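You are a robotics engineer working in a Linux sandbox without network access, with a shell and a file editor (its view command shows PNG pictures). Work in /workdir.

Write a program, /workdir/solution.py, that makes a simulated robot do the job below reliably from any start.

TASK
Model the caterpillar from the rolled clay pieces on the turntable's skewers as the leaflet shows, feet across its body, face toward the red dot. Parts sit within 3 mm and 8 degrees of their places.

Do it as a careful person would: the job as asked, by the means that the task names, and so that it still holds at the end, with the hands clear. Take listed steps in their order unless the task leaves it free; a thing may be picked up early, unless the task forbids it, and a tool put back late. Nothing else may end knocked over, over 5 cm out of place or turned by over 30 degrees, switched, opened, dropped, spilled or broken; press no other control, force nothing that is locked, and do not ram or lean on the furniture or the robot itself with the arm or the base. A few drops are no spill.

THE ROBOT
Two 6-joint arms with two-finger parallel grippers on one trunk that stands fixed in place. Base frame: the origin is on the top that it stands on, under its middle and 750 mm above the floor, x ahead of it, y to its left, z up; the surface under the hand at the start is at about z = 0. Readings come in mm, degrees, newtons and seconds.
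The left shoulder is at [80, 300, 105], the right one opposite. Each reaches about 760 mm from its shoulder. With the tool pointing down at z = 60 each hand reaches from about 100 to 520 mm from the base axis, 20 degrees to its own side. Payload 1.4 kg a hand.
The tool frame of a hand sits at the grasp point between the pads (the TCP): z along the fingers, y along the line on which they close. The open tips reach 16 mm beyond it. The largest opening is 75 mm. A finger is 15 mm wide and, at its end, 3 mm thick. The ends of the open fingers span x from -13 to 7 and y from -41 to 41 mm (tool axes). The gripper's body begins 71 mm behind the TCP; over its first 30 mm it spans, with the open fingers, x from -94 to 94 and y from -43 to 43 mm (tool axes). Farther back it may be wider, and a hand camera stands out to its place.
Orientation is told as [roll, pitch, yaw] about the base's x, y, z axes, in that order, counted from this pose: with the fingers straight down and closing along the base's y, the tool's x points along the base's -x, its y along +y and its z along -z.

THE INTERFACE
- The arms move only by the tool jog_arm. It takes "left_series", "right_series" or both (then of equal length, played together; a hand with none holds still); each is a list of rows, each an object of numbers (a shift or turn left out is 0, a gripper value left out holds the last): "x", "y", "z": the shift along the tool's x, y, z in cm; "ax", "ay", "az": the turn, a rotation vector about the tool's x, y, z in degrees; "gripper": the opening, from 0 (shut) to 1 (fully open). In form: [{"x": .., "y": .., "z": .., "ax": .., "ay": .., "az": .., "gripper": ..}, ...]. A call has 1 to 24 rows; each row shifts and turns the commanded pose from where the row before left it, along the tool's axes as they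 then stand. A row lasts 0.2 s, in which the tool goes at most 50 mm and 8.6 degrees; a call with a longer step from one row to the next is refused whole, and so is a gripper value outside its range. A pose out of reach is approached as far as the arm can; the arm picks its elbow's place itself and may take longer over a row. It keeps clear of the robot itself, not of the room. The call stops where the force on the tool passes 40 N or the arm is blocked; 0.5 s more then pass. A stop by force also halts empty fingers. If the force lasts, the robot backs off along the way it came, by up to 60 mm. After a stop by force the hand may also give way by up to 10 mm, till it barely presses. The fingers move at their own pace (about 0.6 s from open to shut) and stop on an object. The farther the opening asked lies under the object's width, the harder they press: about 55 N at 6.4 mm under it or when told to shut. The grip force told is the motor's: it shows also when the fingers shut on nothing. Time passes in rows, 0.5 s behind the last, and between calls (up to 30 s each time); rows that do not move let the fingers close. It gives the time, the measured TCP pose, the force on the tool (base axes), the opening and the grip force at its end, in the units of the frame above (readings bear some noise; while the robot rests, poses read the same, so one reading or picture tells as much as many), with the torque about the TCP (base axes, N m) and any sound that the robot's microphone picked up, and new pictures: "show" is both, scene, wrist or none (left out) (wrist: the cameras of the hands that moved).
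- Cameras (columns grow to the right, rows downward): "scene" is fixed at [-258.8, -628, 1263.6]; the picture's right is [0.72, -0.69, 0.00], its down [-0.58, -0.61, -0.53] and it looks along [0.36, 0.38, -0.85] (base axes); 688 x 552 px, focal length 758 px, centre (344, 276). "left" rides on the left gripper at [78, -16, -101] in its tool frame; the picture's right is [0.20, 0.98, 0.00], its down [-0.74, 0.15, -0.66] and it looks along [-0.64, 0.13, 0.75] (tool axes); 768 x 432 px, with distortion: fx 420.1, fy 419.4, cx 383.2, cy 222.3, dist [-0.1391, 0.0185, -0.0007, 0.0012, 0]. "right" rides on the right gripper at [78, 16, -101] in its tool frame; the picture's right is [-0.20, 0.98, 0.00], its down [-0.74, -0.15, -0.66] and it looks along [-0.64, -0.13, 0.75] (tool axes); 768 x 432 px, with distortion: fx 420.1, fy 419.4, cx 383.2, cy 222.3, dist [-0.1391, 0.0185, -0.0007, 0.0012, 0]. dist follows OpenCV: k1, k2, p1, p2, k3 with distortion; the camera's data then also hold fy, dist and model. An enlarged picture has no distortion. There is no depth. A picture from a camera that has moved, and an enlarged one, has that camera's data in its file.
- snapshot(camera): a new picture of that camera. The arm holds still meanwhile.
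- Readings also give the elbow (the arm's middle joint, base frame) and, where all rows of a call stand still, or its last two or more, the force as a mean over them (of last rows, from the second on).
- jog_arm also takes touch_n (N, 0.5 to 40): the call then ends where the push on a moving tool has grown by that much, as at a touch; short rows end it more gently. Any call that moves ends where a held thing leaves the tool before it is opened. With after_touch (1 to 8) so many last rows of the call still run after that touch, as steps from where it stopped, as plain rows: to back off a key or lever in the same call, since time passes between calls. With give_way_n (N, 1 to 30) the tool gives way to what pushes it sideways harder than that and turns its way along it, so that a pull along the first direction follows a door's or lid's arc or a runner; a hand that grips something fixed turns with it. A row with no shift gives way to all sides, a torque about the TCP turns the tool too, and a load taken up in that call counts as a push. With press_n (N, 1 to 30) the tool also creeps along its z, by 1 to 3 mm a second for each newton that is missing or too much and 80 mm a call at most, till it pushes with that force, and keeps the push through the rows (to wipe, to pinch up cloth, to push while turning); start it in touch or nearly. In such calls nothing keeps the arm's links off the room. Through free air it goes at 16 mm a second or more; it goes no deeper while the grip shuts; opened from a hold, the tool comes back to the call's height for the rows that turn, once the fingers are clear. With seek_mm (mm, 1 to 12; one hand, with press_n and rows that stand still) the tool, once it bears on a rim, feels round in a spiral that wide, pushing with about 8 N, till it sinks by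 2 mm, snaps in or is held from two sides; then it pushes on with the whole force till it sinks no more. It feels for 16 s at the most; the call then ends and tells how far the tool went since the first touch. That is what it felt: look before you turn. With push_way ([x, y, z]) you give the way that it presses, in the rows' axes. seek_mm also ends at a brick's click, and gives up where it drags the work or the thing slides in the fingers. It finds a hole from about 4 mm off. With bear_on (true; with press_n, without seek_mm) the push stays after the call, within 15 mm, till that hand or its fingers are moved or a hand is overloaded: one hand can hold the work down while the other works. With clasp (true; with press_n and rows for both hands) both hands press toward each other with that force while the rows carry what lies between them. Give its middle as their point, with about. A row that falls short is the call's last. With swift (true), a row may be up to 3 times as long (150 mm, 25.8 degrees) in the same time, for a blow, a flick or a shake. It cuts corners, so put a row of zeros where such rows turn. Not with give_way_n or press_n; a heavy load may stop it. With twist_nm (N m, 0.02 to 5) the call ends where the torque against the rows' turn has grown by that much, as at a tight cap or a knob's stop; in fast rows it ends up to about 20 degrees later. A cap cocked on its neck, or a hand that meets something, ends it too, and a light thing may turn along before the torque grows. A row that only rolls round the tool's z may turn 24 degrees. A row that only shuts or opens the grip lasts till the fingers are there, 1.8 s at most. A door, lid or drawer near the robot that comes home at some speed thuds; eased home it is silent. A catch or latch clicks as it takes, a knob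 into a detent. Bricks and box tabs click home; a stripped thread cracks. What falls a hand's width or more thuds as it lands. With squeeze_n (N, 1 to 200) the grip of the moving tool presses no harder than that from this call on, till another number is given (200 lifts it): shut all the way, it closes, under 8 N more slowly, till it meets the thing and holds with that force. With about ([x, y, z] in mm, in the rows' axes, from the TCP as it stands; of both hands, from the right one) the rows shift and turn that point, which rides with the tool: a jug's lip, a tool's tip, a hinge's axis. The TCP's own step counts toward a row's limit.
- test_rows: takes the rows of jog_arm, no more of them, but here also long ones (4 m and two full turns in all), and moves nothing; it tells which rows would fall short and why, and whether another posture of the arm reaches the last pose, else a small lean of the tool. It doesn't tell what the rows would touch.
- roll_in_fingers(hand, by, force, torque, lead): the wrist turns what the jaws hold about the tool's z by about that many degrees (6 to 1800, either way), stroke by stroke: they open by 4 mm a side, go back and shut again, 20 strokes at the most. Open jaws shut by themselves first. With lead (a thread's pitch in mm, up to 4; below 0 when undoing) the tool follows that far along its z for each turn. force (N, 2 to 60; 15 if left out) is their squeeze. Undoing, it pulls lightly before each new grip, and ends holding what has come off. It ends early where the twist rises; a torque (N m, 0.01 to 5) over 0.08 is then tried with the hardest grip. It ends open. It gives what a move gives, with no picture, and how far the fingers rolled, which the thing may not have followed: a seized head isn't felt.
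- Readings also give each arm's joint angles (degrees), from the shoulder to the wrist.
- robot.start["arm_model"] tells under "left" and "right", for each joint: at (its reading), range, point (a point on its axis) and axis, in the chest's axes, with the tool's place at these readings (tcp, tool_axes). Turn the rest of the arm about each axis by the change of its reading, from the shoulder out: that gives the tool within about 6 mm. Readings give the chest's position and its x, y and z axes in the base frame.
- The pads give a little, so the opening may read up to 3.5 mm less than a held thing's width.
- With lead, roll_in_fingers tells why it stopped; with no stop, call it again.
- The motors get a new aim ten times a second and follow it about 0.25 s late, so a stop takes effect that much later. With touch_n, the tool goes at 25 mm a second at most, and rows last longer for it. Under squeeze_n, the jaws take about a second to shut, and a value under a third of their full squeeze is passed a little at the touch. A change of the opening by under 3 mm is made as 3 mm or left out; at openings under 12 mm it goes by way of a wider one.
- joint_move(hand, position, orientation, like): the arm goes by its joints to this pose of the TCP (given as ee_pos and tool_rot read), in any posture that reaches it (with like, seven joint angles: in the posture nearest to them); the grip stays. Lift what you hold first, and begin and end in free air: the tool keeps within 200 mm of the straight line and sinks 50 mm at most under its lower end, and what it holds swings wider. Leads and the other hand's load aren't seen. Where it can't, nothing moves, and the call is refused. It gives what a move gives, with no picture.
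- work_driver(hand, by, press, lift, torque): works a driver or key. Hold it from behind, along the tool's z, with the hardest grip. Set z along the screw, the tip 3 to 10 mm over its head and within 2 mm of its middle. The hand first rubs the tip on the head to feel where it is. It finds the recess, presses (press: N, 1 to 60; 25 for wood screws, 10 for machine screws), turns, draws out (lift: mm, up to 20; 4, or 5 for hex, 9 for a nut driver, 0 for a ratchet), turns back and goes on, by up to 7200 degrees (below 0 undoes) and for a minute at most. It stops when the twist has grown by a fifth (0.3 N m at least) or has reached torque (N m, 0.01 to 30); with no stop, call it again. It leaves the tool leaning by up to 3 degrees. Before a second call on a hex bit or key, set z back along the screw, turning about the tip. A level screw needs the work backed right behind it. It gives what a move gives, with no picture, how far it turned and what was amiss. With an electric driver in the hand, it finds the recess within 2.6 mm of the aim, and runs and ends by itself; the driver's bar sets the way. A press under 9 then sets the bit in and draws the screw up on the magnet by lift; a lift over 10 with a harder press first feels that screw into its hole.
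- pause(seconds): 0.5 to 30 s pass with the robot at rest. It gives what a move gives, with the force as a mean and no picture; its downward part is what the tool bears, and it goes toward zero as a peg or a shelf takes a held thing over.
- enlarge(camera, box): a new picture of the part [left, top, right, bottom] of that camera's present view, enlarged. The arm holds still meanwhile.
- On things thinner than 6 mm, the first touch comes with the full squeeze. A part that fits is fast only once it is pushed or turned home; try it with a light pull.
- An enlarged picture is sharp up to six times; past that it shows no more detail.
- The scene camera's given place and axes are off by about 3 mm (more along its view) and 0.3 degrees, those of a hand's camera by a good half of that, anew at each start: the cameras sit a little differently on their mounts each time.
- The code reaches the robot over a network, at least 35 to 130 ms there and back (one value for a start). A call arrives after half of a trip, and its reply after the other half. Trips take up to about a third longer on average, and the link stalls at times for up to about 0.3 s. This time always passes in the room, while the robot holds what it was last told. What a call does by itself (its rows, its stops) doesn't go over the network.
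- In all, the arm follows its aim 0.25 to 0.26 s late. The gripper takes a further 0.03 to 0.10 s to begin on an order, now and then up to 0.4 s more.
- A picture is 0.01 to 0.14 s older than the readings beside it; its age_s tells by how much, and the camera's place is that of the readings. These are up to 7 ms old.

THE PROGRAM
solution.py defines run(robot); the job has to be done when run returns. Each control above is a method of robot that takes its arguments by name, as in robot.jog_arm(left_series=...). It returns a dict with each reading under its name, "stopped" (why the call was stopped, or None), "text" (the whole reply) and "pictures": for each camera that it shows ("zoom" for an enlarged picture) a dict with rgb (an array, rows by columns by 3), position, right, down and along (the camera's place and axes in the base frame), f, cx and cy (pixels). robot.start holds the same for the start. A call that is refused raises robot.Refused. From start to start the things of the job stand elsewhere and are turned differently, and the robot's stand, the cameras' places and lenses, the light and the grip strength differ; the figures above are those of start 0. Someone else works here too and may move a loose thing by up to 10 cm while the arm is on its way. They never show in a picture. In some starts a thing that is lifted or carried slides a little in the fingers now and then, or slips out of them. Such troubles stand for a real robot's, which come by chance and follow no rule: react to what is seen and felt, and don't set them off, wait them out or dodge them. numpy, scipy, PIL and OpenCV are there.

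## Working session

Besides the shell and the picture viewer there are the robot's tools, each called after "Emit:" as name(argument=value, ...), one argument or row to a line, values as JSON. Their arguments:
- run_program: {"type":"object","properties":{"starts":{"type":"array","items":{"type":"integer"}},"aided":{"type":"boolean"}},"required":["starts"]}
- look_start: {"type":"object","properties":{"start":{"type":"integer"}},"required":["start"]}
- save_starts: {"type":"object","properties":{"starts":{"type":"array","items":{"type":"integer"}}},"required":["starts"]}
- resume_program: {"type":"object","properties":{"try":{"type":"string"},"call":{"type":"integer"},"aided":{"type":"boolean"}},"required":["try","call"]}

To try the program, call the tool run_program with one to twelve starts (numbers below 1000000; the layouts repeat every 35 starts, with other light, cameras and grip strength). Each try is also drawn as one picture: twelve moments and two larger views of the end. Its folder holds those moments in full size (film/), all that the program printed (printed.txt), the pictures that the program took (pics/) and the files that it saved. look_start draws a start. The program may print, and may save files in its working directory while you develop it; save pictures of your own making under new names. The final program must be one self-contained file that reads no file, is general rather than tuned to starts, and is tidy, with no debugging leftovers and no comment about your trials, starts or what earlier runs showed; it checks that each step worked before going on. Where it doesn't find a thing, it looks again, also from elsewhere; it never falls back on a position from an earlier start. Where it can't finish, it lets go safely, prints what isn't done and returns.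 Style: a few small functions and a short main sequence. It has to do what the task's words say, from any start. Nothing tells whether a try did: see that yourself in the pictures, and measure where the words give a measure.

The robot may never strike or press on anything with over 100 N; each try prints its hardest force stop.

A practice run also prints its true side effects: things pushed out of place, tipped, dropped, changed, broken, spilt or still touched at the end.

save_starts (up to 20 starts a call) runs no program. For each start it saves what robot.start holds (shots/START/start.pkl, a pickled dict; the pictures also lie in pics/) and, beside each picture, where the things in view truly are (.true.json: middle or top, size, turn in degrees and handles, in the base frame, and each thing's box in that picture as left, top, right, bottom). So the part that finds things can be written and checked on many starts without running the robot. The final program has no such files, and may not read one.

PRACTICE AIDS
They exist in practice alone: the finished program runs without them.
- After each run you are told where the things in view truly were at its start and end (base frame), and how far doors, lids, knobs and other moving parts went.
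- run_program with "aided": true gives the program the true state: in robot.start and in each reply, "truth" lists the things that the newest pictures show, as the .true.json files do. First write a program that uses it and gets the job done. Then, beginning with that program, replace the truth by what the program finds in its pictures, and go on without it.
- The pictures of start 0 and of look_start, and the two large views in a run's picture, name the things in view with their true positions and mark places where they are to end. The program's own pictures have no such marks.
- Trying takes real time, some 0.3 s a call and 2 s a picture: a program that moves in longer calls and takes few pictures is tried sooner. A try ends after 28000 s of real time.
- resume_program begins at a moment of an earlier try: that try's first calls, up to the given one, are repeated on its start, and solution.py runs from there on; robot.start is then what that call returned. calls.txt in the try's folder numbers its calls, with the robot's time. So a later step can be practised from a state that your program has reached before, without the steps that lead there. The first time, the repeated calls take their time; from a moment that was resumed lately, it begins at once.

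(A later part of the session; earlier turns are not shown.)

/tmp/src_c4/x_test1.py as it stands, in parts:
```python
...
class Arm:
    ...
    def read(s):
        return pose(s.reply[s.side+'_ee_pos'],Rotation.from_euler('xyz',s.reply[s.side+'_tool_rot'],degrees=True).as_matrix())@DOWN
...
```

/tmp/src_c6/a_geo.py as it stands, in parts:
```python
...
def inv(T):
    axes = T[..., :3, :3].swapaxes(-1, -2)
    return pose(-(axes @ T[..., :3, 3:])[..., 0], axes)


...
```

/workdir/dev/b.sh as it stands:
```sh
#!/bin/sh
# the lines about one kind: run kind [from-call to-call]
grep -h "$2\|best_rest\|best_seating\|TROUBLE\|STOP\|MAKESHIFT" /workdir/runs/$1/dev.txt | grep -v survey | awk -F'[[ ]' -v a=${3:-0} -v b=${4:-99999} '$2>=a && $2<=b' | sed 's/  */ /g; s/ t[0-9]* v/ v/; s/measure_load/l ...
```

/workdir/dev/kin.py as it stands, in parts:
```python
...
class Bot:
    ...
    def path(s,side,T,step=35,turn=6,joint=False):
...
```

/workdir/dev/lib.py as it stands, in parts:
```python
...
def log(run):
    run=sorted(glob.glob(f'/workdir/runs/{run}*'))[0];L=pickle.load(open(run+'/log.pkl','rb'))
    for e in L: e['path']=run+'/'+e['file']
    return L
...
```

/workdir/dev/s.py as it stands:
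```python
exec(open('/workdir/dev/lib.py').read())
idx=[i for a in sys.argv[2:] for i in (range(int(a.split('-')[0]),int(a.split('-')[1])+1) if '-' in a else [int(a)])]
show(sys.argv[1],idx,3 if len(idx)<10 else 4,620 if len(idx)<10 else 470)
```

```bash
cd /workdir && for r in 020_start4 020_start19; do dev/b.sh $r "bobble" | grep -v "load\|approach\|seating\|inspect" | awk '/best_rest/{print;n=1;next} n&&/examine/{print;n=0} /DONE|TROUBLE/{print}' | cut -c1-130; done; dev/b.sh 020_start37 "feeler\|head" 1030 | grep -v "approach\|seating"
```

```text
[134 v43] best_rest [251.7 101. 30.1] pitch -10 slant 0 tilt 2
[264 v71] best_rest [ 267.2 -206.4 36.3] pitch -9 slant 30 tilt 138
[286 v75] best_rest [ 223.1 -205.8 32. ] pitch -40 slant 8 tilt 167
[310 v79] best_rest [236.7 104.1 33.4] pitch -38 slant -16 tilt 161
[333 v83] best_rest [235.2 142.8 42.5] pitch 50 slant -0 tilt 80
[553 v156] best_rest [237.8 123. 35.1] pitch -49 slant -8 tilt 28
[572 v160] best_rest [241.1 120.6 34.2] pitch 40 slant -8 tilt 61
[671 v184] examine bobble q1.00 m2 at [ 150.4 -313.1 8.9] tilt 179 179.4 true [164.0, -318.0, 9.0] 180 137.0
[684 v186] best_rest [230.9 108.8 28.8] pitch -50 slant 0 tilt 111
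[694 v188] examine bobble q1.00 m2 at [256.8 121.7 20.4] tilt 164 163.8 true [250.0, 121.0, 19.0] 164 -162.0
[708 v190] best_rest [ 263.5 -196.4 30. ] pitch 30 slant -0 tilt 90
[716 v192] examine bobble q0.10 m0 at [ 261.1 -185.8 20.7] tilt 1 1.7 true [260.0, -167.0, 19.0] 141 83.0
[781 v218] put_on bobble DONE cpu 215 rss 318
[796 v224] best_rest [ 264.6 -216.5 29.7] pitch 30 slant 0 tilt 68
[804 v226] examine bobble q0.11 m0 at [ 252.1 -212.3 25.5] tilt 14 14.4 true [245.0, -199.0, 19.0] 141 20.0
[869 v252] put_on bobble DONE cpu 250 rss 320
[885 v258] best_rest [ 330.2 -228. 29.7] pitch -40 slant 0 tilt 70
[893 v260] examine bobble q0.12 m0 at [ 341.5 -238.3 24.6] tilt 0 0.4 true [370.0, -239.0, 19.0] 141 55.0
[933 v276] best_rest [ 437. -386.2 28.6] pitch 40 slant -0 tilt 56
[945 v278] examine bobble q1.00 m0 at [ 445.4 -378.4 18.5] tilt 2 1.7 true [461.0, -370.0, 21.0] 53 4.0
[965 v286] best_rest [ 248.8 -203.9 32.9] pitch 0 slant 8 tilt 1
[974 v288] examine bobble q1.00 m0 at [ 250. -205. 15.5] tilt 2 2.2 true [259.0, -205.0, 19.0] 0 57.0
[1014 v300] put_on bobble DONE cpu 305 rss 320
[1137 v342] best_rest [238.9 82.4 29.4] pitch 20 slant -0 tilt 80
[403 v125] best_rest [251.8 251. 29.8] pitch 30 slant -0 tilt 113
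[416 v127] examine bobble q0.97 m2 at [233.9 238.2 19.4] tilt 164 163.6 true [230.0, 250.0, 19.0] 164 40.0
[430 v129] put_on TROUBLE Trouble the fingers missed the bobble ['put_on', 'fetch', 'take_up', 'grasp']
[502 v157] put_on bobble DONE cpu 133 rss 316
[543 v173] put_on bobble DONE cpu 148 rss 316
[567 v180] best_rest [ 264.1 -245.4 29.1] pitch 30 slant -0 tilt 84
[576 v182] examine bobble q0.15 m0 at [ 263.9 -260.4 25.8] tilt 2 3.5 true [251.0, -268.0, 19.0] 141 12.0
[621 v198] best_rest [237.5 103. 28.4] pitch 30 slant -0 tilt 65
[631 v200] examine bobble q0.09 m0 at [241.8 118.3 22.7] tilt 2 2.9 true [251.0, 152.0, 19.0] 141 -23.0
[676 v216] best_rest [ 271.3 -344.2 29.6] pitch 30 slant -0 tilt 66
[686 v218] examine bobble q0.13 m0 at [ 260.8 -360.6 31.2] tilt 11 10.6 true [247.0, -368.0, 19.0] 141 -31.0
[743 v243] best_rest [ 269.8 -357.2 29.2] pitch 40 slant 0 tilt 55
[754 v245] examine bobble q1.00 m0 at [ 272.7 -346.7 18.3] tilt 1 1.2 true [266.0, -335.0, 21.0] 53 13.0
[774 v253] best_rest [ 269.1 -348.4 33. ] pitch -0 slant 8 tilt 4
[782 v255] examine bobble q1.00 m0 at [ 271.9 -345.5 15.7] tilt 2 2.0 true [264.0, -334.0, 19.0] 0 -2.0
[817 v267] put_on bobble DONE cpu 248 rss 319
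[892 v291] best_grasp TROUBLE Crowded no way to take the feeler ['best_grasp']
[913 v297] best_rest [240.2 113.8 32.7] pitch -30 slant -8 tilt 80
[1085 v347] replant TROUBLE Trouble the feeler cannot be seated in this grip ['replant', 'thread_on']
[1085 v347] verify TROUBLE Trouble the feeler cannot be seated in this grip ['verify', 'replant', 'thread_on']
[1112 v358] best_rest [263.8 151.7 28.7] pitch -40 slant 0 tilt 77
[1062 v344] examine head q0.89 m4 at [ 277.5 -478.8 36.1] tilt 0 95.5 true [293.0, -483.0, 35.0] 0 97.0
[1062 v344] best_grasp head 1.2 right pitch 0 slant -16 52.0
[1071 v346] load head q0.99 m1 at [ 278. -480.6 75.2] tilt 0 2.6 true [293.0, -483.0, 74.0] 1 97.0
[1074 v347] load head q0.98 m1 at [315.1 -45.7 196.1] tilt 2 3.5 true [322.0, -52.0, 198.0] 1 -88.0
[1078 v349] load head q0.96 m1 at [313.9 -41.5 170.9] tilt 3 6.8 true [321.0, -49.0, 172.0] 3 -84.0
[1087 v350] load head q0.98 m1 at [315.4 -42.5 153.5] tilt 1 1.3 true [321.0, -48.0, 155.0] 1 -91.0
[1091 v350] put_on head DONE cpu 338 rss 318
[1094 v352] inspect head q0.94 m4 at [315.5 -41.5 142.7] tilt 0 0.9 true [321.0, -48.0, 143.0] 0 -91.0
[1094 v352] inspect head True [ 0.1 0.3 1. -0.2 0.3 -0.9]
[1097 v354] examine feeler q0.99 m0 at [ 174.6 -305.8 19.6] tilt 78 78.5 true [201.0, -306.0, 16.0] 81 112.0
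[1097 v354] best_grasp feeler 30.1 right pitch -2 slant 4 17.0
[1105 v356] load feeler q1.00 m0 at [ 175. -303.8 61.1] tilt 81 0.6 true [200.0, -306.0, 58.0] 81 112.0
[1105 v356] best_rest [203.2 73.8 31.9] pitch 10 slant -8 tilt 77
[1114 v358] examine feeler q0.97 m0 at [209.3 77.4 20.3] tilt 77 77.4 true [215.0, 85.0, 16.0] 81 -177.0
[1114 v358] best_grasp feeler 4.2 right pitch -21 slant 1 17.0
[1128 v360] load feeler q1.00 m0 at [210.3 79.6 58.8] tilt 81 1.0 true [215.0, 85.0, 54.0] 80 -177.0
[1131 v361] load feeler q0.95 m0 at [313. -28.8 244.4] tilt 1 0.3 true [319.0, -33.0, 229.0] 1 13.0
[1133 v363] sight_seat head q1.00 m2 at [315.4 -43.1 142. ] tilt 0 0.8 true [321.0, -48.0, 143.0] 0 -91.0
[1135 v364] load feeler q0.86 m0 at [315.3 -31.7 211.9] tilt 1 0.7 true [321.0, -36.0, 197.0] 1 13.0
[1142 v365] load feeler q0.97 m0 at [315. -31.3 195.4] tilt 1 0.9 true [321.0, -36.0, 181.0] 0 13.0
[1145 v365] put_on feeler DONE cpu 355 rss 318
[1148 v367] sight_seat head q0.74 m3 at [313.9 -42.5 141.3] tilt 0 0.3 true [321.0, -48.0, 143.0] 0 -90.0
[1149 v368] inspect feeler q1.00 m0 at [310.2 -27.4 188.2] tilt 1 0.2 true [319.0, -34.0, 174.0] 9 14.0
[1149 v368] inspect feeler False [-2.9 -3.8 -0. 0.1 -0. 0.1]
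[1149 v368] best_grasp feeler 1.1 right pitch 26 slant -30 17.0
[1158 v370] load feeler q0.74 m0 at [312.3 -28.4 230.4] tilt 2 1.4 true [319.0, -35.0, 216.0] 9 14.0
[1160 v371] load feeler q0.83 m0 at [316.1 -30.7 237.8] tilt 8 8.4 true [323.0, -37.0, 224.0] 9 7.0
[1162 v373] sight_seat head q0.92 m4 at [315.9 -43. 140.6] tilt 1 0.4 true [321.0, -49.0, 143.0] 0 -90.0
[1165 v374] load feeler q0.88 m0 at [315.8 -31.2 210.3] tilt 1 0.1 true [320.0, -36.0, 196.0] 1 7.0
[1168 v375] load feeler q0.96 m0 at [316.2 -30.8 193.1] tilt 2 1.7 true [321.0, -36.0, 179.0] 0 7.0
[1174 v377] sight_seat head q0.73 m3 at [314.9 -43. 140.9] tilt 0 0.6 true [321.0, -49.0, 143.0] 0 -90.0
[1175 v378] inspect feeler q1.00 m0 at [314.1 -30.6 187.6] tilt 1 0.4 true [320.0, -36.0, 174.0] 2 7.0
[1175 v378] inspect feeler True [-0.1 -1. -0.1 -0.3 0.2 0.3]
[1178 v380] inspect head q0.92 m3 at [315.5 -43.2 140.5] tilt 0 0.4 true [321.0, -49.0, 143.0] 0 -90.0
[1178 v380] inspect head True [ 0.8 0.6 -0.7 -0.1 0.2 -0.4]
[1181 v382] examine feeler q0.98 m0 at [ 249.3 -362.9 20.3] tilt 78 78.2 true [274.0, -361.0, 16.0] 81 120.0
[1181 v382] best_grasp feeler 4.4 right pitch -21 slant 1 17.0
[1192 v384] load feeler q0.93 m0 at [ 250.6 -362. 62.1] tilt 81 1.2 true [274.0, -360.0, 59.0] 81 119.0
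[1194 v385] load feeler q1.00 m0 at [317. -57.2 240.7] tilt 1 2.0 true [323.0, -62.0, 226.0] 1 15.0
[1196 v387] sight_seat head q1.00 m1 at [315.1 -43.1 143.3] tilt 1 0.4 true [321.0, -49.0, 143.0] 0 -90.0
[1199 v388] load feeler q0.95 m0 at [314.5 -55.7 212.6] tilt 9 9.1 true [321.0, -61.0, 198.0] 0 16.0
[1206 v389] load feeler q0.84 m0 at [315.4 -55.7 236.6] tilt 4 3.3 true [321.0, -59.0, 222.0] 9 16.0
[1208 v391] sight_seat head q0.95 m1 at [314.7 -42.5 141.4] tilt 0 0.5 true [321.0, -48.0, 143.0] 0 -90.0
[1211 v392] load feeler q1.00 m0 at [313.7 -55. 210.3] tilt 5 5.2 true [321.0, -60.0, 196.0] 5 16.0
[1215 v393] load feeler q0.97 m0 at [314.7 -54.6 195.5] tilt 4 3.7 true [322.0, -61.0, 180.0] 1 16.0
[1218 v393] put_on feeler DONE cpu 375 rss 318
[1221 v395] sight_seat head q0.71 m2 at [314.6 -43.1 141. ] tilt 0 0.2 true [321.0, -49.0, 143.0] 0 -90.0
[1222 v396] inspect feeler q1.00 m0 at [310.7 -53.5 187.6] tilt 0 0.3 true [319.0, -60.0, 174.0] 8 16.0
[1222 v396] inspect feeler False [-2.1 -3.6 -0.2 0. -0.3 0.3]
[1222 v396] best_grasp feeler 3.4 right pitch -9 slant 30 17.0
[1231 v398] load feeler q1.00 m0 at [310.7 -57.5 231.9] tilt 9 8.8 true [318.0, -61.0, 218.0] 9 12.0
[1233 v399] load feeler q1.00 m0 at [314.4 -54.9 238.5] tilt 0 0.5 true [319.0, -58.0, 225.0] 0 16.0
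[1235 v401] sight_seat head q0.86 m3 at [317. -45.2 140.9] tilt 0 0.9 true [322.0, -48.0, 143.0] 0 -91.0
[1238 v402] load feeler q0.98 m0 at [316.3 -58.6 208.9] tilt 0 1.5 true [321.0, -62.0, 195.0] 0 16.0
[1247 v403] load feeler q0.97 m0 at [316.7 -57.5 193.8] tilt 4 3.3 true [322.0, -61.0, 180.0] 0 16.0
[1255 v405] sight_seat head q0.70 m3 at [316.5 -43.9 140.8] tilt 1 1.1 true [322.0, -48.0, 143.0] 1 -91.0
[1256 v406] inspect feeler q1.00 m0 at [315.6 -57.1 187.5] tilt 1 0.6 true [321.0, -61.0, 174.0] 1 16.0
[1256 v406] inspect feeler True [ 0.3 -0.1 0. -0.4 0.2 0.4]
[1259 v408] sight_seat head q0.73 m3 at [315.5 -43.1 141.1] tilt 0 1.0 true [322.0, -48.0, 143.0] 1 -91.0
[1260 v409] inspect feeler q0.98 m0 at [312.2 -33.7 187.6] tilt 1 0.2 true [320.0, -37.0, 174.0] 10 7.0
[1260 v409] inspect feeler False [ 3. -3.4 -0.4 0.1 0.1 -0.1]
[1260 v409] best_grasp feeler 2.3 right pitch 9 slant -30 17.0
[1271 v411] load feeler q0.91 m0 at [313.4 -33.3 230.2] tilt 8 8.4 true [320.0, -38.0, 216.0] 8 8.0
[1273 v412] load feeler q0.80 m0 at [316.3 -30.7 238.9] tilt 1 1.4 true [321.0, -35.0, 225.0] 1 22.0
[1275 v414] sight_seat head q0.74 m2 at [316.1 -43.5 141. ] tilt 1 2.1 true [321.0, -49.0, 143.0] 1 -91.0
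[1278 v415] load feeler q0.87 m0 at [315.3 -31.1 209.4] tilt 0 1.0 true [321.0, -37.0, 195.0] 1 22.0
[1285 v416] load feeler q1.00 m0 at [315.7 -31.4 195.1] tilt 1 0.8 true [321.0, -37.0, 181.0] 1 22.0
[1291 v418] sight_seat head q0.54 m2 at [315. -43.2 141. ] tilt 2 1.8 true [321.0, -49.0, 143.0] 2 -91.0
[1292 v419] inspect feeler q1.00 m0 at [313.8 -31.8 187.9] tilt 0 0.4 true [320.0, -37.0, 174.0] 2 22.0
[1292 v419] inspect feeler True [ 0.5 -0.5 -0. 0. 0.1 0.4]
[1295 v421] inspect head q0.88 m2 at [315.3 -42.9 140.7] tilt 1 1.4 true [321.0, -49.0, 143.0] 2 -91.0
[1295 v421] inspect head True [ 0.4 -0.1 -0.6 0.8 0.8 -1.2]
[1298 v423] sight_seat head q0.66 m2 at [316.3 -44.3 140.7] tilt 1 2.0 true [321.0, -49.0, 143.0] 2 -91.0
[1299 v424] inspect feeler q0.93 m0 at [310.5 -62.1 186.9] tilt 1 0.8 true [318.0, -64.0, 174.0] 14 14.0
[1299 v424] inspect feeler False [ 5.1 -4.2 -0.5 0. 0.8 -0.7]
[1299 v424] best_grasp feeler 2.5 right pitch -9 slant 30 17.0
[1309 v426] load feeler q1.00 m0 at [310.4 -63.3 230.1] tilt 14 14.3 true [317.0, -64.0, 217.0] 14 13.0
[1311 v427] load feeler q1.00 m0 at [314.1 -55.2 239.2] tilt 0 0.2 true [320.0, -59.0, 226.0] 1 15.0
[1313 v429] sight_seat head q0.85 m4 at [316.2 -43.9 140.3] tilt 0 1.5 true [322.0, -48.0, 143.0] 0 -92.0
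[1316 v430] load feeler q1.00 m0 at [316.7 -56.7 208.6] tilt 1 0.2 true [322.0, -60.0, 195.0] 0 15.0
[1323 v431] load feeler q0.98 m0 at [316.5 -56.8 194.8] tilt 3 2.6 true [321.0, -60.0, 180.0] 0 15.0
[1331 v433] sight_seat head q0.63 m2 at [316.2 -43.7 141. ] tilt 0 1.6 true [322.0, -48.0, 143.0] 0 -92.0
[1332 v434] inspect feeler q1.00 m0 at [315. -55.7 188.1] tilt 0 0.3 true [321.0, -60.0, 174.0] 0 15.0
[1332 v434] inspect feeler True [-0.6 -0.5 0.3 0. 0.3 -0.3]
[1335 v436] sight_seat head q0.61 m2 at [315.6 -43.4 140.6] tilt 0 1.5 true [322.0, -48.0, 143.0] 0 -92.0
[1336 v437] inspect feeler q1.00 m0 at [318. -26.4 187.2] tilt 0 0.2 true [323.0, -33.0, 174.0] 9 21.0
[1336 v437] inspect feeler False [-4.5 1.8 -0.2 0.1 -0.1 0.1]
[1336 v437] best_grasp feeler 2.1 right pitch 9 slant -30 17.0
[1350 v439] load feeler q0.91 m0 at [317. -26.8 232.9] tilt 7 7.5 true [322.0, -34.0, 219.0] 8 21.0
[1352 v440] load feeler q0.98 m0 at [313.6 -28.1 238.2] tilt 0 0.7 true [318.0, -33.0, 224.0] 0 5.0
[1354 v442] sight_seat head q0.72 m3 at [317. -42.9 141.5] tilt 1 2.5 true [322.0, -48.0, 143.0] 1 -92.0
[1357 v443] load feeler q1.00 m0 at [317.3 -31.5 209.9] tilt 0 0.5 true [321.0, -37.0, 196.0] 0 5.0
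[1363 v444] load feeler q1.00 m0 at [318.1 -30.1 195.6] tilt 4 3.6 true [322.0, -35.0, 181.0] 0 4.0
[1369 v446] sight_seat head q0.55 m2 at [315.6 -42.6 140.8] tilt 0 1.9 true [322.0, -48.0, 143.0] 0 -92.0
[1370 v447] inspect feeler q1.00 m0 at [315.2 -29.8 187.6] tilt 0 0.5 true [321.0, -36.0, 174.0] 2 4.0
[1370 v447] inspect feeler True [-0. -0.8 0. 0.1 -0.1 0.5]
[1373 v449] inspect head q0.88 m2 at [316.1 -42.2 141. ] tilt 1 1.7 true [322.0, -48.0, 143.0] 0 -92.0
[1373 v449] inspect head True [ 0.1 0.4 0.3 -0.3 0.3 -1.6]
[1376 v451] sight_seat head q0.67 m3 at [317. -43.7 140.9] tilt 0 2.0 true [322.0, -48.0, 143.0] 0 -92.0
[1377 v452] inspect feeler q0.96 m0 at [312. -61. 187.1] tilt 0 0.4 true [319.0, -63.0, 174.0] 13 12.0
[1377 v452] inspect feeler False [ 4.9 -4.3 -0.5 -0. -0.3 0.4]
[1377 v452] best_grasp feeler 2.5 right pitch -9 slant 30 17.0
[1388 v454] load feeler q0.97 m0 at [311.2 -63.5 232.2] tilt 12 22.7 true [318.0, -64.0, 219.0] 12 12.0
[1390 v455] load feeler q0.99 m0 at [314.6 -54.5 238.8] tilt 1 0.8 true [319.0, -57.0, 225.0] 1 21.0
[1392 v457] sight_seat head q0.77 m2 at [317.2 -45.5 141.1] tilt 0 1.5 true [322.0, -48.0, 143.0] 0 -92.0
[1395 v458] load feeler q1.00 m0 at [316.4 -58.9 209.3] tilt 1 0.2 true [321.0, -61.0, 196.0] 1 21.0
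[1398 v459] load feeler q0.98 m0 at [317. -58.3 194.5] tilt 6 5.9 true [322.0, -61.0, 180.0] 0 21.0
[1405 v461] sight_seat head q0.71 m3 at [317.2 -43.8 141.7] tilt 0 1.6 true [322.0, -48.0, 143.0] 0 -92.0
[1406 v462] inspect feeler q1.00 m0 at [313.1 -55.3 188.3] tilt 0 0.5 true [320.0, -60.0, 174.0] 7 21.0
[1406 v462] inspect feeler False [-1. -3.4 -0.2 -0.1 -0.4 -0.3]
[1406 v462] best_grasp feeler 2.5 right pitch -9 slant 30 17.0
[1415 v464] load feeler q1.00 m0 at [311.7 -57.4 230.9] tilt 7 6.9 true [318.0, -61.0, 217.0] 7 21.0
[1417 v465] load feeler q1.00 m0 at [314.8 -54.2 239. ] tilt 0 0.3 true [320.0, -57.0, 225.0] 0 30.0
[1419 v467] sight_seat head q0.78 m3 at [316.6 -45.2 140.7] tilt 0 1.9 true [322.0, -48.0, 143.0] 0 -92.0
[1421 v468] load feeler q1.00 m0 at [316.6 -57.8 209.1] tilt 1 0.2 true [321.0, -61.0, 195.0] 1 30.0
[1424 v469] load feeler q1.00 m0 at [316.7 -57.9 193.5] tilt 3 3.6 true [322.0, -61.0, 180.0] 0 30.0
[1430 v471] sight_seat head q0.75 m2 at [316.9 -43.6 141.1] tilt 0 1.8 true [322.0, -48.0, 143.0] 0 -92.0
[1431 v472] inspect feeler q1.00 m0 at [316.5 -56.6 188. ] tilt 0 0.2 true [322.0, -61.0, 174.0] 0 30.0
[1431 v472] inspect feeler True [ 0.4 0.3 0.2 -0. -0.2 0.2]
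[1434 v474] sight_seat head q0.73 m3 at [315.9 -42.4 140.7] tilt 0 1.8 true [322.0, -48.0, 143.0] 0 -92.0
[1435 v475] inspect feeler q0.98 m0 at [312.8 -25.1 187.2] tilt 9 8.4 true [321.0, -33.0, 174.0] 12 6.0
[1435 v475] inspect feeler False [-4.9 -3.7 -0.4 0.1 8.4 -0.2]
[1435 v475] best_grasp feeler 1.9 right pitch 9 slant -30 17.0
[1448 v477] load feeler q0.92 m0 at [314.2 -25.8 231.6] tilt 10 14.5 true [320.0, -33.0, 218.0] 11 7.0
[1450 v478] load feeler q0.90 m0 at [314.9 -29.9 238.8] tilt 2 1.8 true [319.0, -37.0, 225.0] 11 14.0
[1452 v480] sight_seat head q0.75 m2 at [316.8 -43.1 141.3] tilt 1 3.0 true [322.0, -48.0, 143.0] 0 -92.0
[1454 v481] load feeler q0.94 m0 at [317.7 -30.7 210.9] tilt 7 7.0 true [322.0, -38.0, 197.0] 10 15.0
[1457 v482] load feeler q1.00 m0 at [317.4 -30. 194.6] tilt 1 0.9 true [322.0, -36.0, 180.0] 2 15.0
[1463 v484] sight_seat head q0.59 m2 at [315.8 -41.7 140.7] tilt 0 2.5 true [322.0, -48.0, 143.0] 0 -92.0
[1464 v485] inspect feeler q0.98 m0 at [312.8 -24.5 187.3] tilt 0 0.7 true [321.0, -33.0, 174.0] 12 16.0
[1464 v485] inspect feeler False [-4.9 -3.6 -0.2 0.2 -0. 0.7]
[1464 v485] best_grasp feeler 1.9 right pitch 9 slant -30 17.0
[1476 v487] load feeler q0.89 m0 at [315.7 -25.3 231. ] tilt 10 13.9 true [321.0, -32.0, 217.0] 11 16.0
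[1478 v488] load feeler q0.98 m0 at [314.2 -29.5 238.4] tilt 1 0.9 true [318.0, -35.0, 225.0] 1 0.0
[1480 v490] sight_seat head q0.70 m3 at [317.1 -43.1 141.4] tilt 0 2.9 true [322.0, -48.0, 143.0] 0 -92.0
[1482 v491] load feeler q1.00 m0 at [318.3 -30. 209.4] tilt 0 0.3 true [322.0, -35.0, 195.0] 0 0.0
[1486 v492] load feeler q1.00 m0 at [317.8 -30.3 193.8] tilt 4 4.1 true [322.0, -36.0, 179.0] 0 0.0
[1492 v494] sight_seat head q0.55 m2 at [316.2 -41.5 141. ] tilt 0 2.4 true [322.0, -48.0, 143.0] 0 -92.0
[1493 v495] inspect feeler q1.00 m0 at [316. -28.4 187.9] tilt 0 0.4 true [322.0, -35.0, 174.0] 2 0.0
[1493 v495] inspect feeler True [-0.4 -0.7 0.2 0.2 -0.1 0.3]
[1496 v497] inspect head q0.88 m2 at [316.5 -42.4 141. ] tilt 1 2.1 true [322.0, -48.0, 143.0] 0 -92.0
[1496 v497] inspect head True [ 0.3 0.2 -0.4 -0.3 0.4 -2.1]
[1499 v499] sight_seat head q0.68 m3 at [317. -43.9 140.7] tilt 0 2.4 true [322.0, -48.0, 143.0] 0 -92.0
[1500 v500] inspect feeler q0.96 m0 at [311.9 -60.9 187.1] tilt 0 0.2 true [319.0, -63.0, 174.0] 12 39.0
[1500 v500] inspect feeler False [ 4.7 -4.3 -0.4 -0.1 -0.2 0.1]
[1500 v500] best_grasp feeler 2.5 right pitch -9 slant 30 17.0
[1512 v502] load feeler q0.48 m0 at [307.1 -61.3 225.1] tilt 42 9.2 true [319.0, -63.0, 217.0] 12 39.0
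[1512 v502] replant TROUBLE Trouble the feeler has slipped ['replant', 'take_up', 'load']
[1512 v502] verify TROUBLE Trouble the feeler has slipped ['verify', 'replant', 'take_up', 'load']
[1545 v516] best_rest [ 212.3 -442.8 37.7] pitch 26 slant 30 tilt 60
[1554 v518] sight_seat head q0.82 m3 at [317.1 -43.6 140.9] tilt 0 2.4 true [322.0, -48.0, 143.0] 0 -92.0
[1555 v519] inspect feeler q0.16 m0 at [317.1 -55.7 187.9] tilt 0 0.9 true [322.0, -37.0, 174.0] 6 0.0
[1555 v519] inspect feeler False None
[1558 v521] sight_seat head q0.82 m3 at [316.5 -42.9 140.9] tilt 0 2.3 true [322.0, -48.0, 143.0] 0 -92.0
[1559 v522] inspect feeler q1.00 m0 at [315.9 -33.3 187.7] tilt 0 0.1 true [322.0, -37.0, 174.0] 6 0.0
[1559 v522] inspect feeler True [ 2.8 -1.3 -0.1 0.1 0. -0.1]
[1562 v524] inspect head q0.92 m3 at [316.9 -42.5 141.2] tilt 1 2.4 true [322.0, -48.0, 143.0] 0 -92.0
[1562 v524] inspect head True [-0.3 1.7 -1.3 -0.5 -0.2 -2.3]
[1565 v526] examine feeler q0.94 m0 at [ 233.7 -435.5 22.9] tilt 74 74.1 true [245.0, -427.0, 16.0] 81 -141.0
[1565 v526] best_grasp feeler 27.1 right pitch 42 slant 4 17.0
[1574 v528] load feeler q0.96 m0 at [ 234.8 -433.8 62.9] tilt 81 0.8 true [245.0, -425.0, 58.0] 81 -143.0
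[1574 v528] best_rest [ 222.7 -399.7 30.3] pitch 40 slant 0 tilt 81
[1583 v530] examine feeler q0.99 m0 at [ 228.5 -395.6 20.7] tilt 78 78.0 true [251.0, -390.0, 16.0] 81 161.0
[1583 v530] best_grasp feeler 4.4 right pitch 31 slant -0 17.0
[1594 v532] load feeler q0.72 m0 at [ 227. -393.6 63.1] tilt 79 6.1 true [250.0, -389.0, 59.0] 81 162.0
[1594 v532] best_rest [ 218.2 -319.6 30.3] pitch 30 slant 0 tilt 78
[1602 v534] examine feeler q0.99 m0 at [ 220.9 -316.1 19.9] tilt 78 78.1 true [243.0, -310.0, 16.0] 81 161.0
[1602 v534] best_grasp feeler 4.4 right pitch 31 slant -0 17.0
[1611 v536] load feeler q0.98 m0 at [ 220.1 -313.6 61.8] tilt 79 6.3 true [242.0, -309.0, 58.0] 81 159.0
[1611 v536] best_rest [ 188.5 -329.9 31.1] pitch 30 slant 0 tilt 77
[1619 v538] examine feeler q0.99 m0 at [ 189.4 -327.5 19.7] tilt 79 78.7 true [209.0, -320.0, 16.0] 81 176.0
[1619 v538] best_grasp feeler 4.4 right pitch 31 slant -2 17.0
[1627 v540] load feeler q0.89 m0 at [ 188.2 -325.1 62.5] tilt 72 8.8 true [208.0, -319.0, 59.0] 81 174.0
[1627 v540] best_rest [ 250.6 -303.2 29.1] pitch 40 slant -0 tilt 81
[1638 v542] examine feeler q0.97 m0 at [ 254. -297.6 20.4] tilt 75 75.4 true [272.0, -290.0, 16.0] 81 163.0
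[1638 v542] best_grasp feeler 4.4 right pitch -21 slant 1 17.0
[1648 v544] load feeler q1.00 m0 at [ 253.7 -295. 61.6] tilt 81 2.2 true [270.0, -289.0, 58.0] 81 161.0
[1651 v545] load feeler q0.98 m0 at [316. -56.5 242.1] tilt 1 0.4 true [323.0, -62.0, 227.0] 1 51.0
[1653 v547] sight_seat head q1.00 m1 at [315.9 -41.9 141.7] tilt 0 1.2 true [322.0, -48.0, 143.0] 0 -92.0
[1657 v548] load feeler q0.98 m0 at [315.5 -53.8 210.7] tilt 0 0.5 true [322.0, -59.0, 196.0] 1 50.0
[1661 v549] load feeler q0.97 m0 at [314.9 -54.2 196. ] tilt 4 4.3 true [321.0, -59.0, 181.0] 1 51.0
[1664 v549] put_on feeler DONE cpu 520 rss 321
[1667 v551] sight_seat head q0.70 m2 at [315.8 -42.7 141. ] tilt 0 2.2 true [322.0, -48.0, 143.0] 0 -92.0
[1668 v552] inspect feeler q1.00 m0 at [314.4 -53.1 188. ] tilt 0 0.4 true [321.0, -59.0, 174.0] 4 51.0
[1668 v552] inspect feeler True [-2. -0.6 0.1 -0. 0.1 -0.4]
[1671 v554] sight_seat head q0.69 m2 at [316.2 -43. 140.8] tilt 0 2.3 true [322.0, -48.0, 143.0] 0 -92.0
[1672 v555] inspect feeler q1.00 m0 at [315.5 -33.4 187.2] tilt 1 1.0 true [322.0, -37.0, 174.0] 6 0.0
[1672 v555] inspect feeler True [ 3. -1.3 -0.3 -0. 1. 0.7]
[1675 v557] inspect head q0.93 m2 at [317.1 -43.4 142. ] tilt 1 2.6 true [322.0, -48.0, 143.0] 0 -92.0
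[1675 v557] inspect head True [ 0.2 1.6 -1.1 -0.8 -0.4 -2.5]
```

```bash
cd /workdir && cat > dev/feel.py <<'E'
exec(open('/workdir/dev/lib.py').read())
for run in sys.argv[1:]:
  for d in sorted(glob.glob(f'/workdir/runs/{run}*')):
    L=log(os.path.basename(d));print('==',d[14:]);last=None
    for i,e in enumerate(L):
        if e['built']<13 or not e['truth']: continue
        H=[t for t in e['truth'] if 'head' in t['name']]
        F=sorted([t for t in e['truth'] if 'feeler' in t['name'] and 165<t['centre'][2]<186],key=lambda t:t['centre'][1])
        if not H: continue
        s=' '.join(f"{'+' if t['centre'][1]>H[0]['centre'][1] else '-'}{t['tilt']}{'^' if t['centre'][2]>175.5 else ''}" for t in F)+('L' if e['load'] else '')+f" h{H[0]['tilt']}/{H[0]['yaw']:.0f}"
        if s!=last and F: print(f'v{i}:{s}',end=' | ')
        last=s
    print()
E
python3 dev/feel.py 019_start12 019_start7 020
```

```text
== 019_start12
v260:+1^L h1/-90 | v261:+0 h0/-90 | v269:+0L h0/-90 | v270:+0 h0/-90 | v273:+0L h0/-90 | v277:+7L h0/-90 | v278:-0^ +3L h0/-90 | v279:-0 +7 h0/-90 | 
== 019_start7
v367:+1^L h0/-92 | v368:+12 h0/-92 | v377:+0^L h1/-92 | v378:+9 h0/-92 | v387:+1^L h0/-92 | v388:+7 h0/-91 | v397:+0^L h2/-91 | v398:+5 h0/-91 | 
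== 020_start19
v306:+1^L h0/-92 | v307:+3 h0/-92 | v315:+3L h0/-92 | v320:-2^ +9L h0/-92 | v321:-6 +10 h0/-92 | v328:-10L h0/-91 | v333:-9 +9^L h0/-91 | v334:-10 h0/-96 | v340:-8L h0/-96 | v341:-10 h0/-89 | v376:+0^L h0/-89 | v377:+2 h0/-89 | v385:+2L h0/-89 | v390:-1^ +2L h0/-89 | v391:-2 +2 h0/-89 | 
== 020_start37
v365:+0^L h0/-90 | v366:+9 h0/-90 | v375:+0^L h0/-90 | v376:+2 h0/-90 | v384:+2L h0/-90 | v389:+0L h0/-90 | v393:-1^ +0L h0/-90 | v394:-8 +1 h0/-90 | v398:+9L h0/-91 | v403:-0^ +9L h0/-91 | v404:-1 +10 h1/-91 | v411:-11L h1/-91 | v416:-13 +1^L h1/-91 | v417:-14 +2 h2/-91 | v426:+9L h0/-92 | v431:-0^ +9L h0/-92 | v432:-0 +9 h0/-92 | v439:-13L h1/-92 | v444:-13 +0^L h1/-92 | v445:-13 +2 h0/-92 | v454:+9L h0/-92 | v459:-0^ +9L h0/-92 | v460:-7 +10 h0/-92 | v464:+11L h0/-92 | v469:-0^ +12L h1/-92 | v470:-0 +12 h0/-92 | v477:-12L h0/-92 | v482:-13 +2^L h2/-92 | v483:-12 +12 h0/-92 | v487:-12L h0/-92 | v492:-13 +0^L h1/-92 | v493:-12 +2 h0/-92 | v502:+6L h0/-92 | v512:+6 h0/-92 | v528:+6L h0/-92 | v529:+6 h0/-92 | v532:+6L h0/-92 | v533:+6 h0/-92 | v536:+6L h0/-92 | v537:+6 h0/-92 | v540:+6L h0/-92 | v541:+6 h0/-92 | v544:+6L h0/-92 | v549:-1^ +6L h0/-92 | v550:-4 +6 h0/-92 | 
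== 020_start4
v355:+1^L h0/-91 | v356:+7 h0/-91 | v463:+7L h0/-91 | v468:-0^ +7L h1/-91 | v469:-2 +7 h0/-92 | v476:-2L h0/-92 | v481:-3 +0^L h0/-92 | v482:-3 +2 h0/-92 | 
== 020_start7
v221:+0^L h0/-91 | v222:+0 h0/-91 | v276:+0L h0/-91 | v277:+0 h0/-91 | v280:+0L h0/-91 | v285:-0^ +3L h1/-91 | v286:-1 +3 h0/-91 | 
```

```bash
cd /workdir && python3 dev/s.py 020_start37 396-398 409-411 424-426; cat > /tmp/p6.py <<'E'
exec(open('/workdir/dev/lib.py').read())
L=log('020_start37')
for i in (365,375,393,397,398,403,410,411,416,425,426,431):
    e=L[i];T=inv(e['turntable'])@e['tool'];print(i,e['tag'],'tool z',T[:3,2],'y',T[:3,1],'x',T[:3,0],e['load'] and e['load'][1][:3,3])
E
python3 /tmp/p6.py; sed -n '/\[1222 /,/\[1256 /p' runs/020_start37/dev.txt | grep straight
```

```text
365 measure_load tool z [-0.85 -0.17 -0.5 ] y [-0.26  0.96  0.12] x [-0.45 -0.23  0.86] [ 0.74 -0.36 10.81]
375 measure_load tool z [-0.14  0.57 -0.81] y [ 0.65 -0.57 -0.5 ] x [0.75 0.6  0.29] [-0.52 -0.44 12.7 ]
393 measure_load tool z [-0.85 -0.16 -0.49] y [-0.27  0.95  0.16] x [-0.44 -0.27  0.86] [ 1.75 -0.45 12.46]
397 approach tool z [-0.11  0.52 -0.84] y [-0.43  0.74  0.52] x [-0.89 -0.43 -0.14] None
398 measure_load tool z [-0.1   0.51 -0.85] y [-0.45  0.74  0.5 ] x [-0.89 -0.43 -0.15] [1.76 0.   9.67]
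403 measure_load tool z [-0.16  0.38 -0.91] y [-0.48  0.78  0.4 ] x [-0.86 -0.5  -0.06] [-0.45 -0.58  9.92]
410 approach tool z [-0.1   0.51 -0.85] y [ 0.44 -0.75 -0.5 ] x [0.89 0.43 0.15] None
411 measure_load tool z [-0.1   0.51 -0.85] y [ 0.45 -0.74 -0.5 ] x [0.89 0.44 0.16] [ 0.3   0.   10.83]
416 measure_load tool z [-0.11  0.42 -0.9 ] y [ 0.65 -0.65 -0.39] x [0.75 0.63 0.2 ] [ 1.67 -0.49 11.88]
425 approach tool z [-0.24  0.47 -0.85] y [-0.62  0.6   0.5 ] x [-0.75 -0.65 -0.15] None
426 measure_load tool z [-0.23  0.46 -0.86] y [-0.62  0.61  0.5 ] x [-0.75 -0.64 -0.15] [ 1.98  0.   10.75]
431 measure_load tool z [-0.08  0.32 -0.94] y [-0.7   0.66  0.28] x [-0.71 -0.68 -0.17] [ 1.92 -0.53 11.1 ]
[1227 t1917 v397]       straight 2 2 err [0.3 0.1 0.3] 0.5deg F [0.7 0.1 0.7] 26.3
[1228 t1919 v397]       straight 1 1 err [-0.4 -0.7  0.4] 0.4deg F [ 0.6 -0.3 -0.6] 26.3
[1237 t1927 v401]       straight 1.5 2 err [-0.1 -0.6 -1.1] 0.5deg F [0.2 0.4 0.9] 15.6
[1244 t1932 v402]       straight 0.7 6 err [-0.2 -0.7 -0.6] 0.5deg F [-0.6 -0.1 -1. ] 15.6
[1246 t1934 v402]       straight 1.5 2 err [ 0.2  0.4 -0.2] 0.3deg F [1.1 1.3 1. ] 15.6
[1250 t1937 v403]       straight 0.9 3 err [ 0.1 -0.2 -0.6] 0.6deg F [0.  1.6 0.4] 15.6
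```

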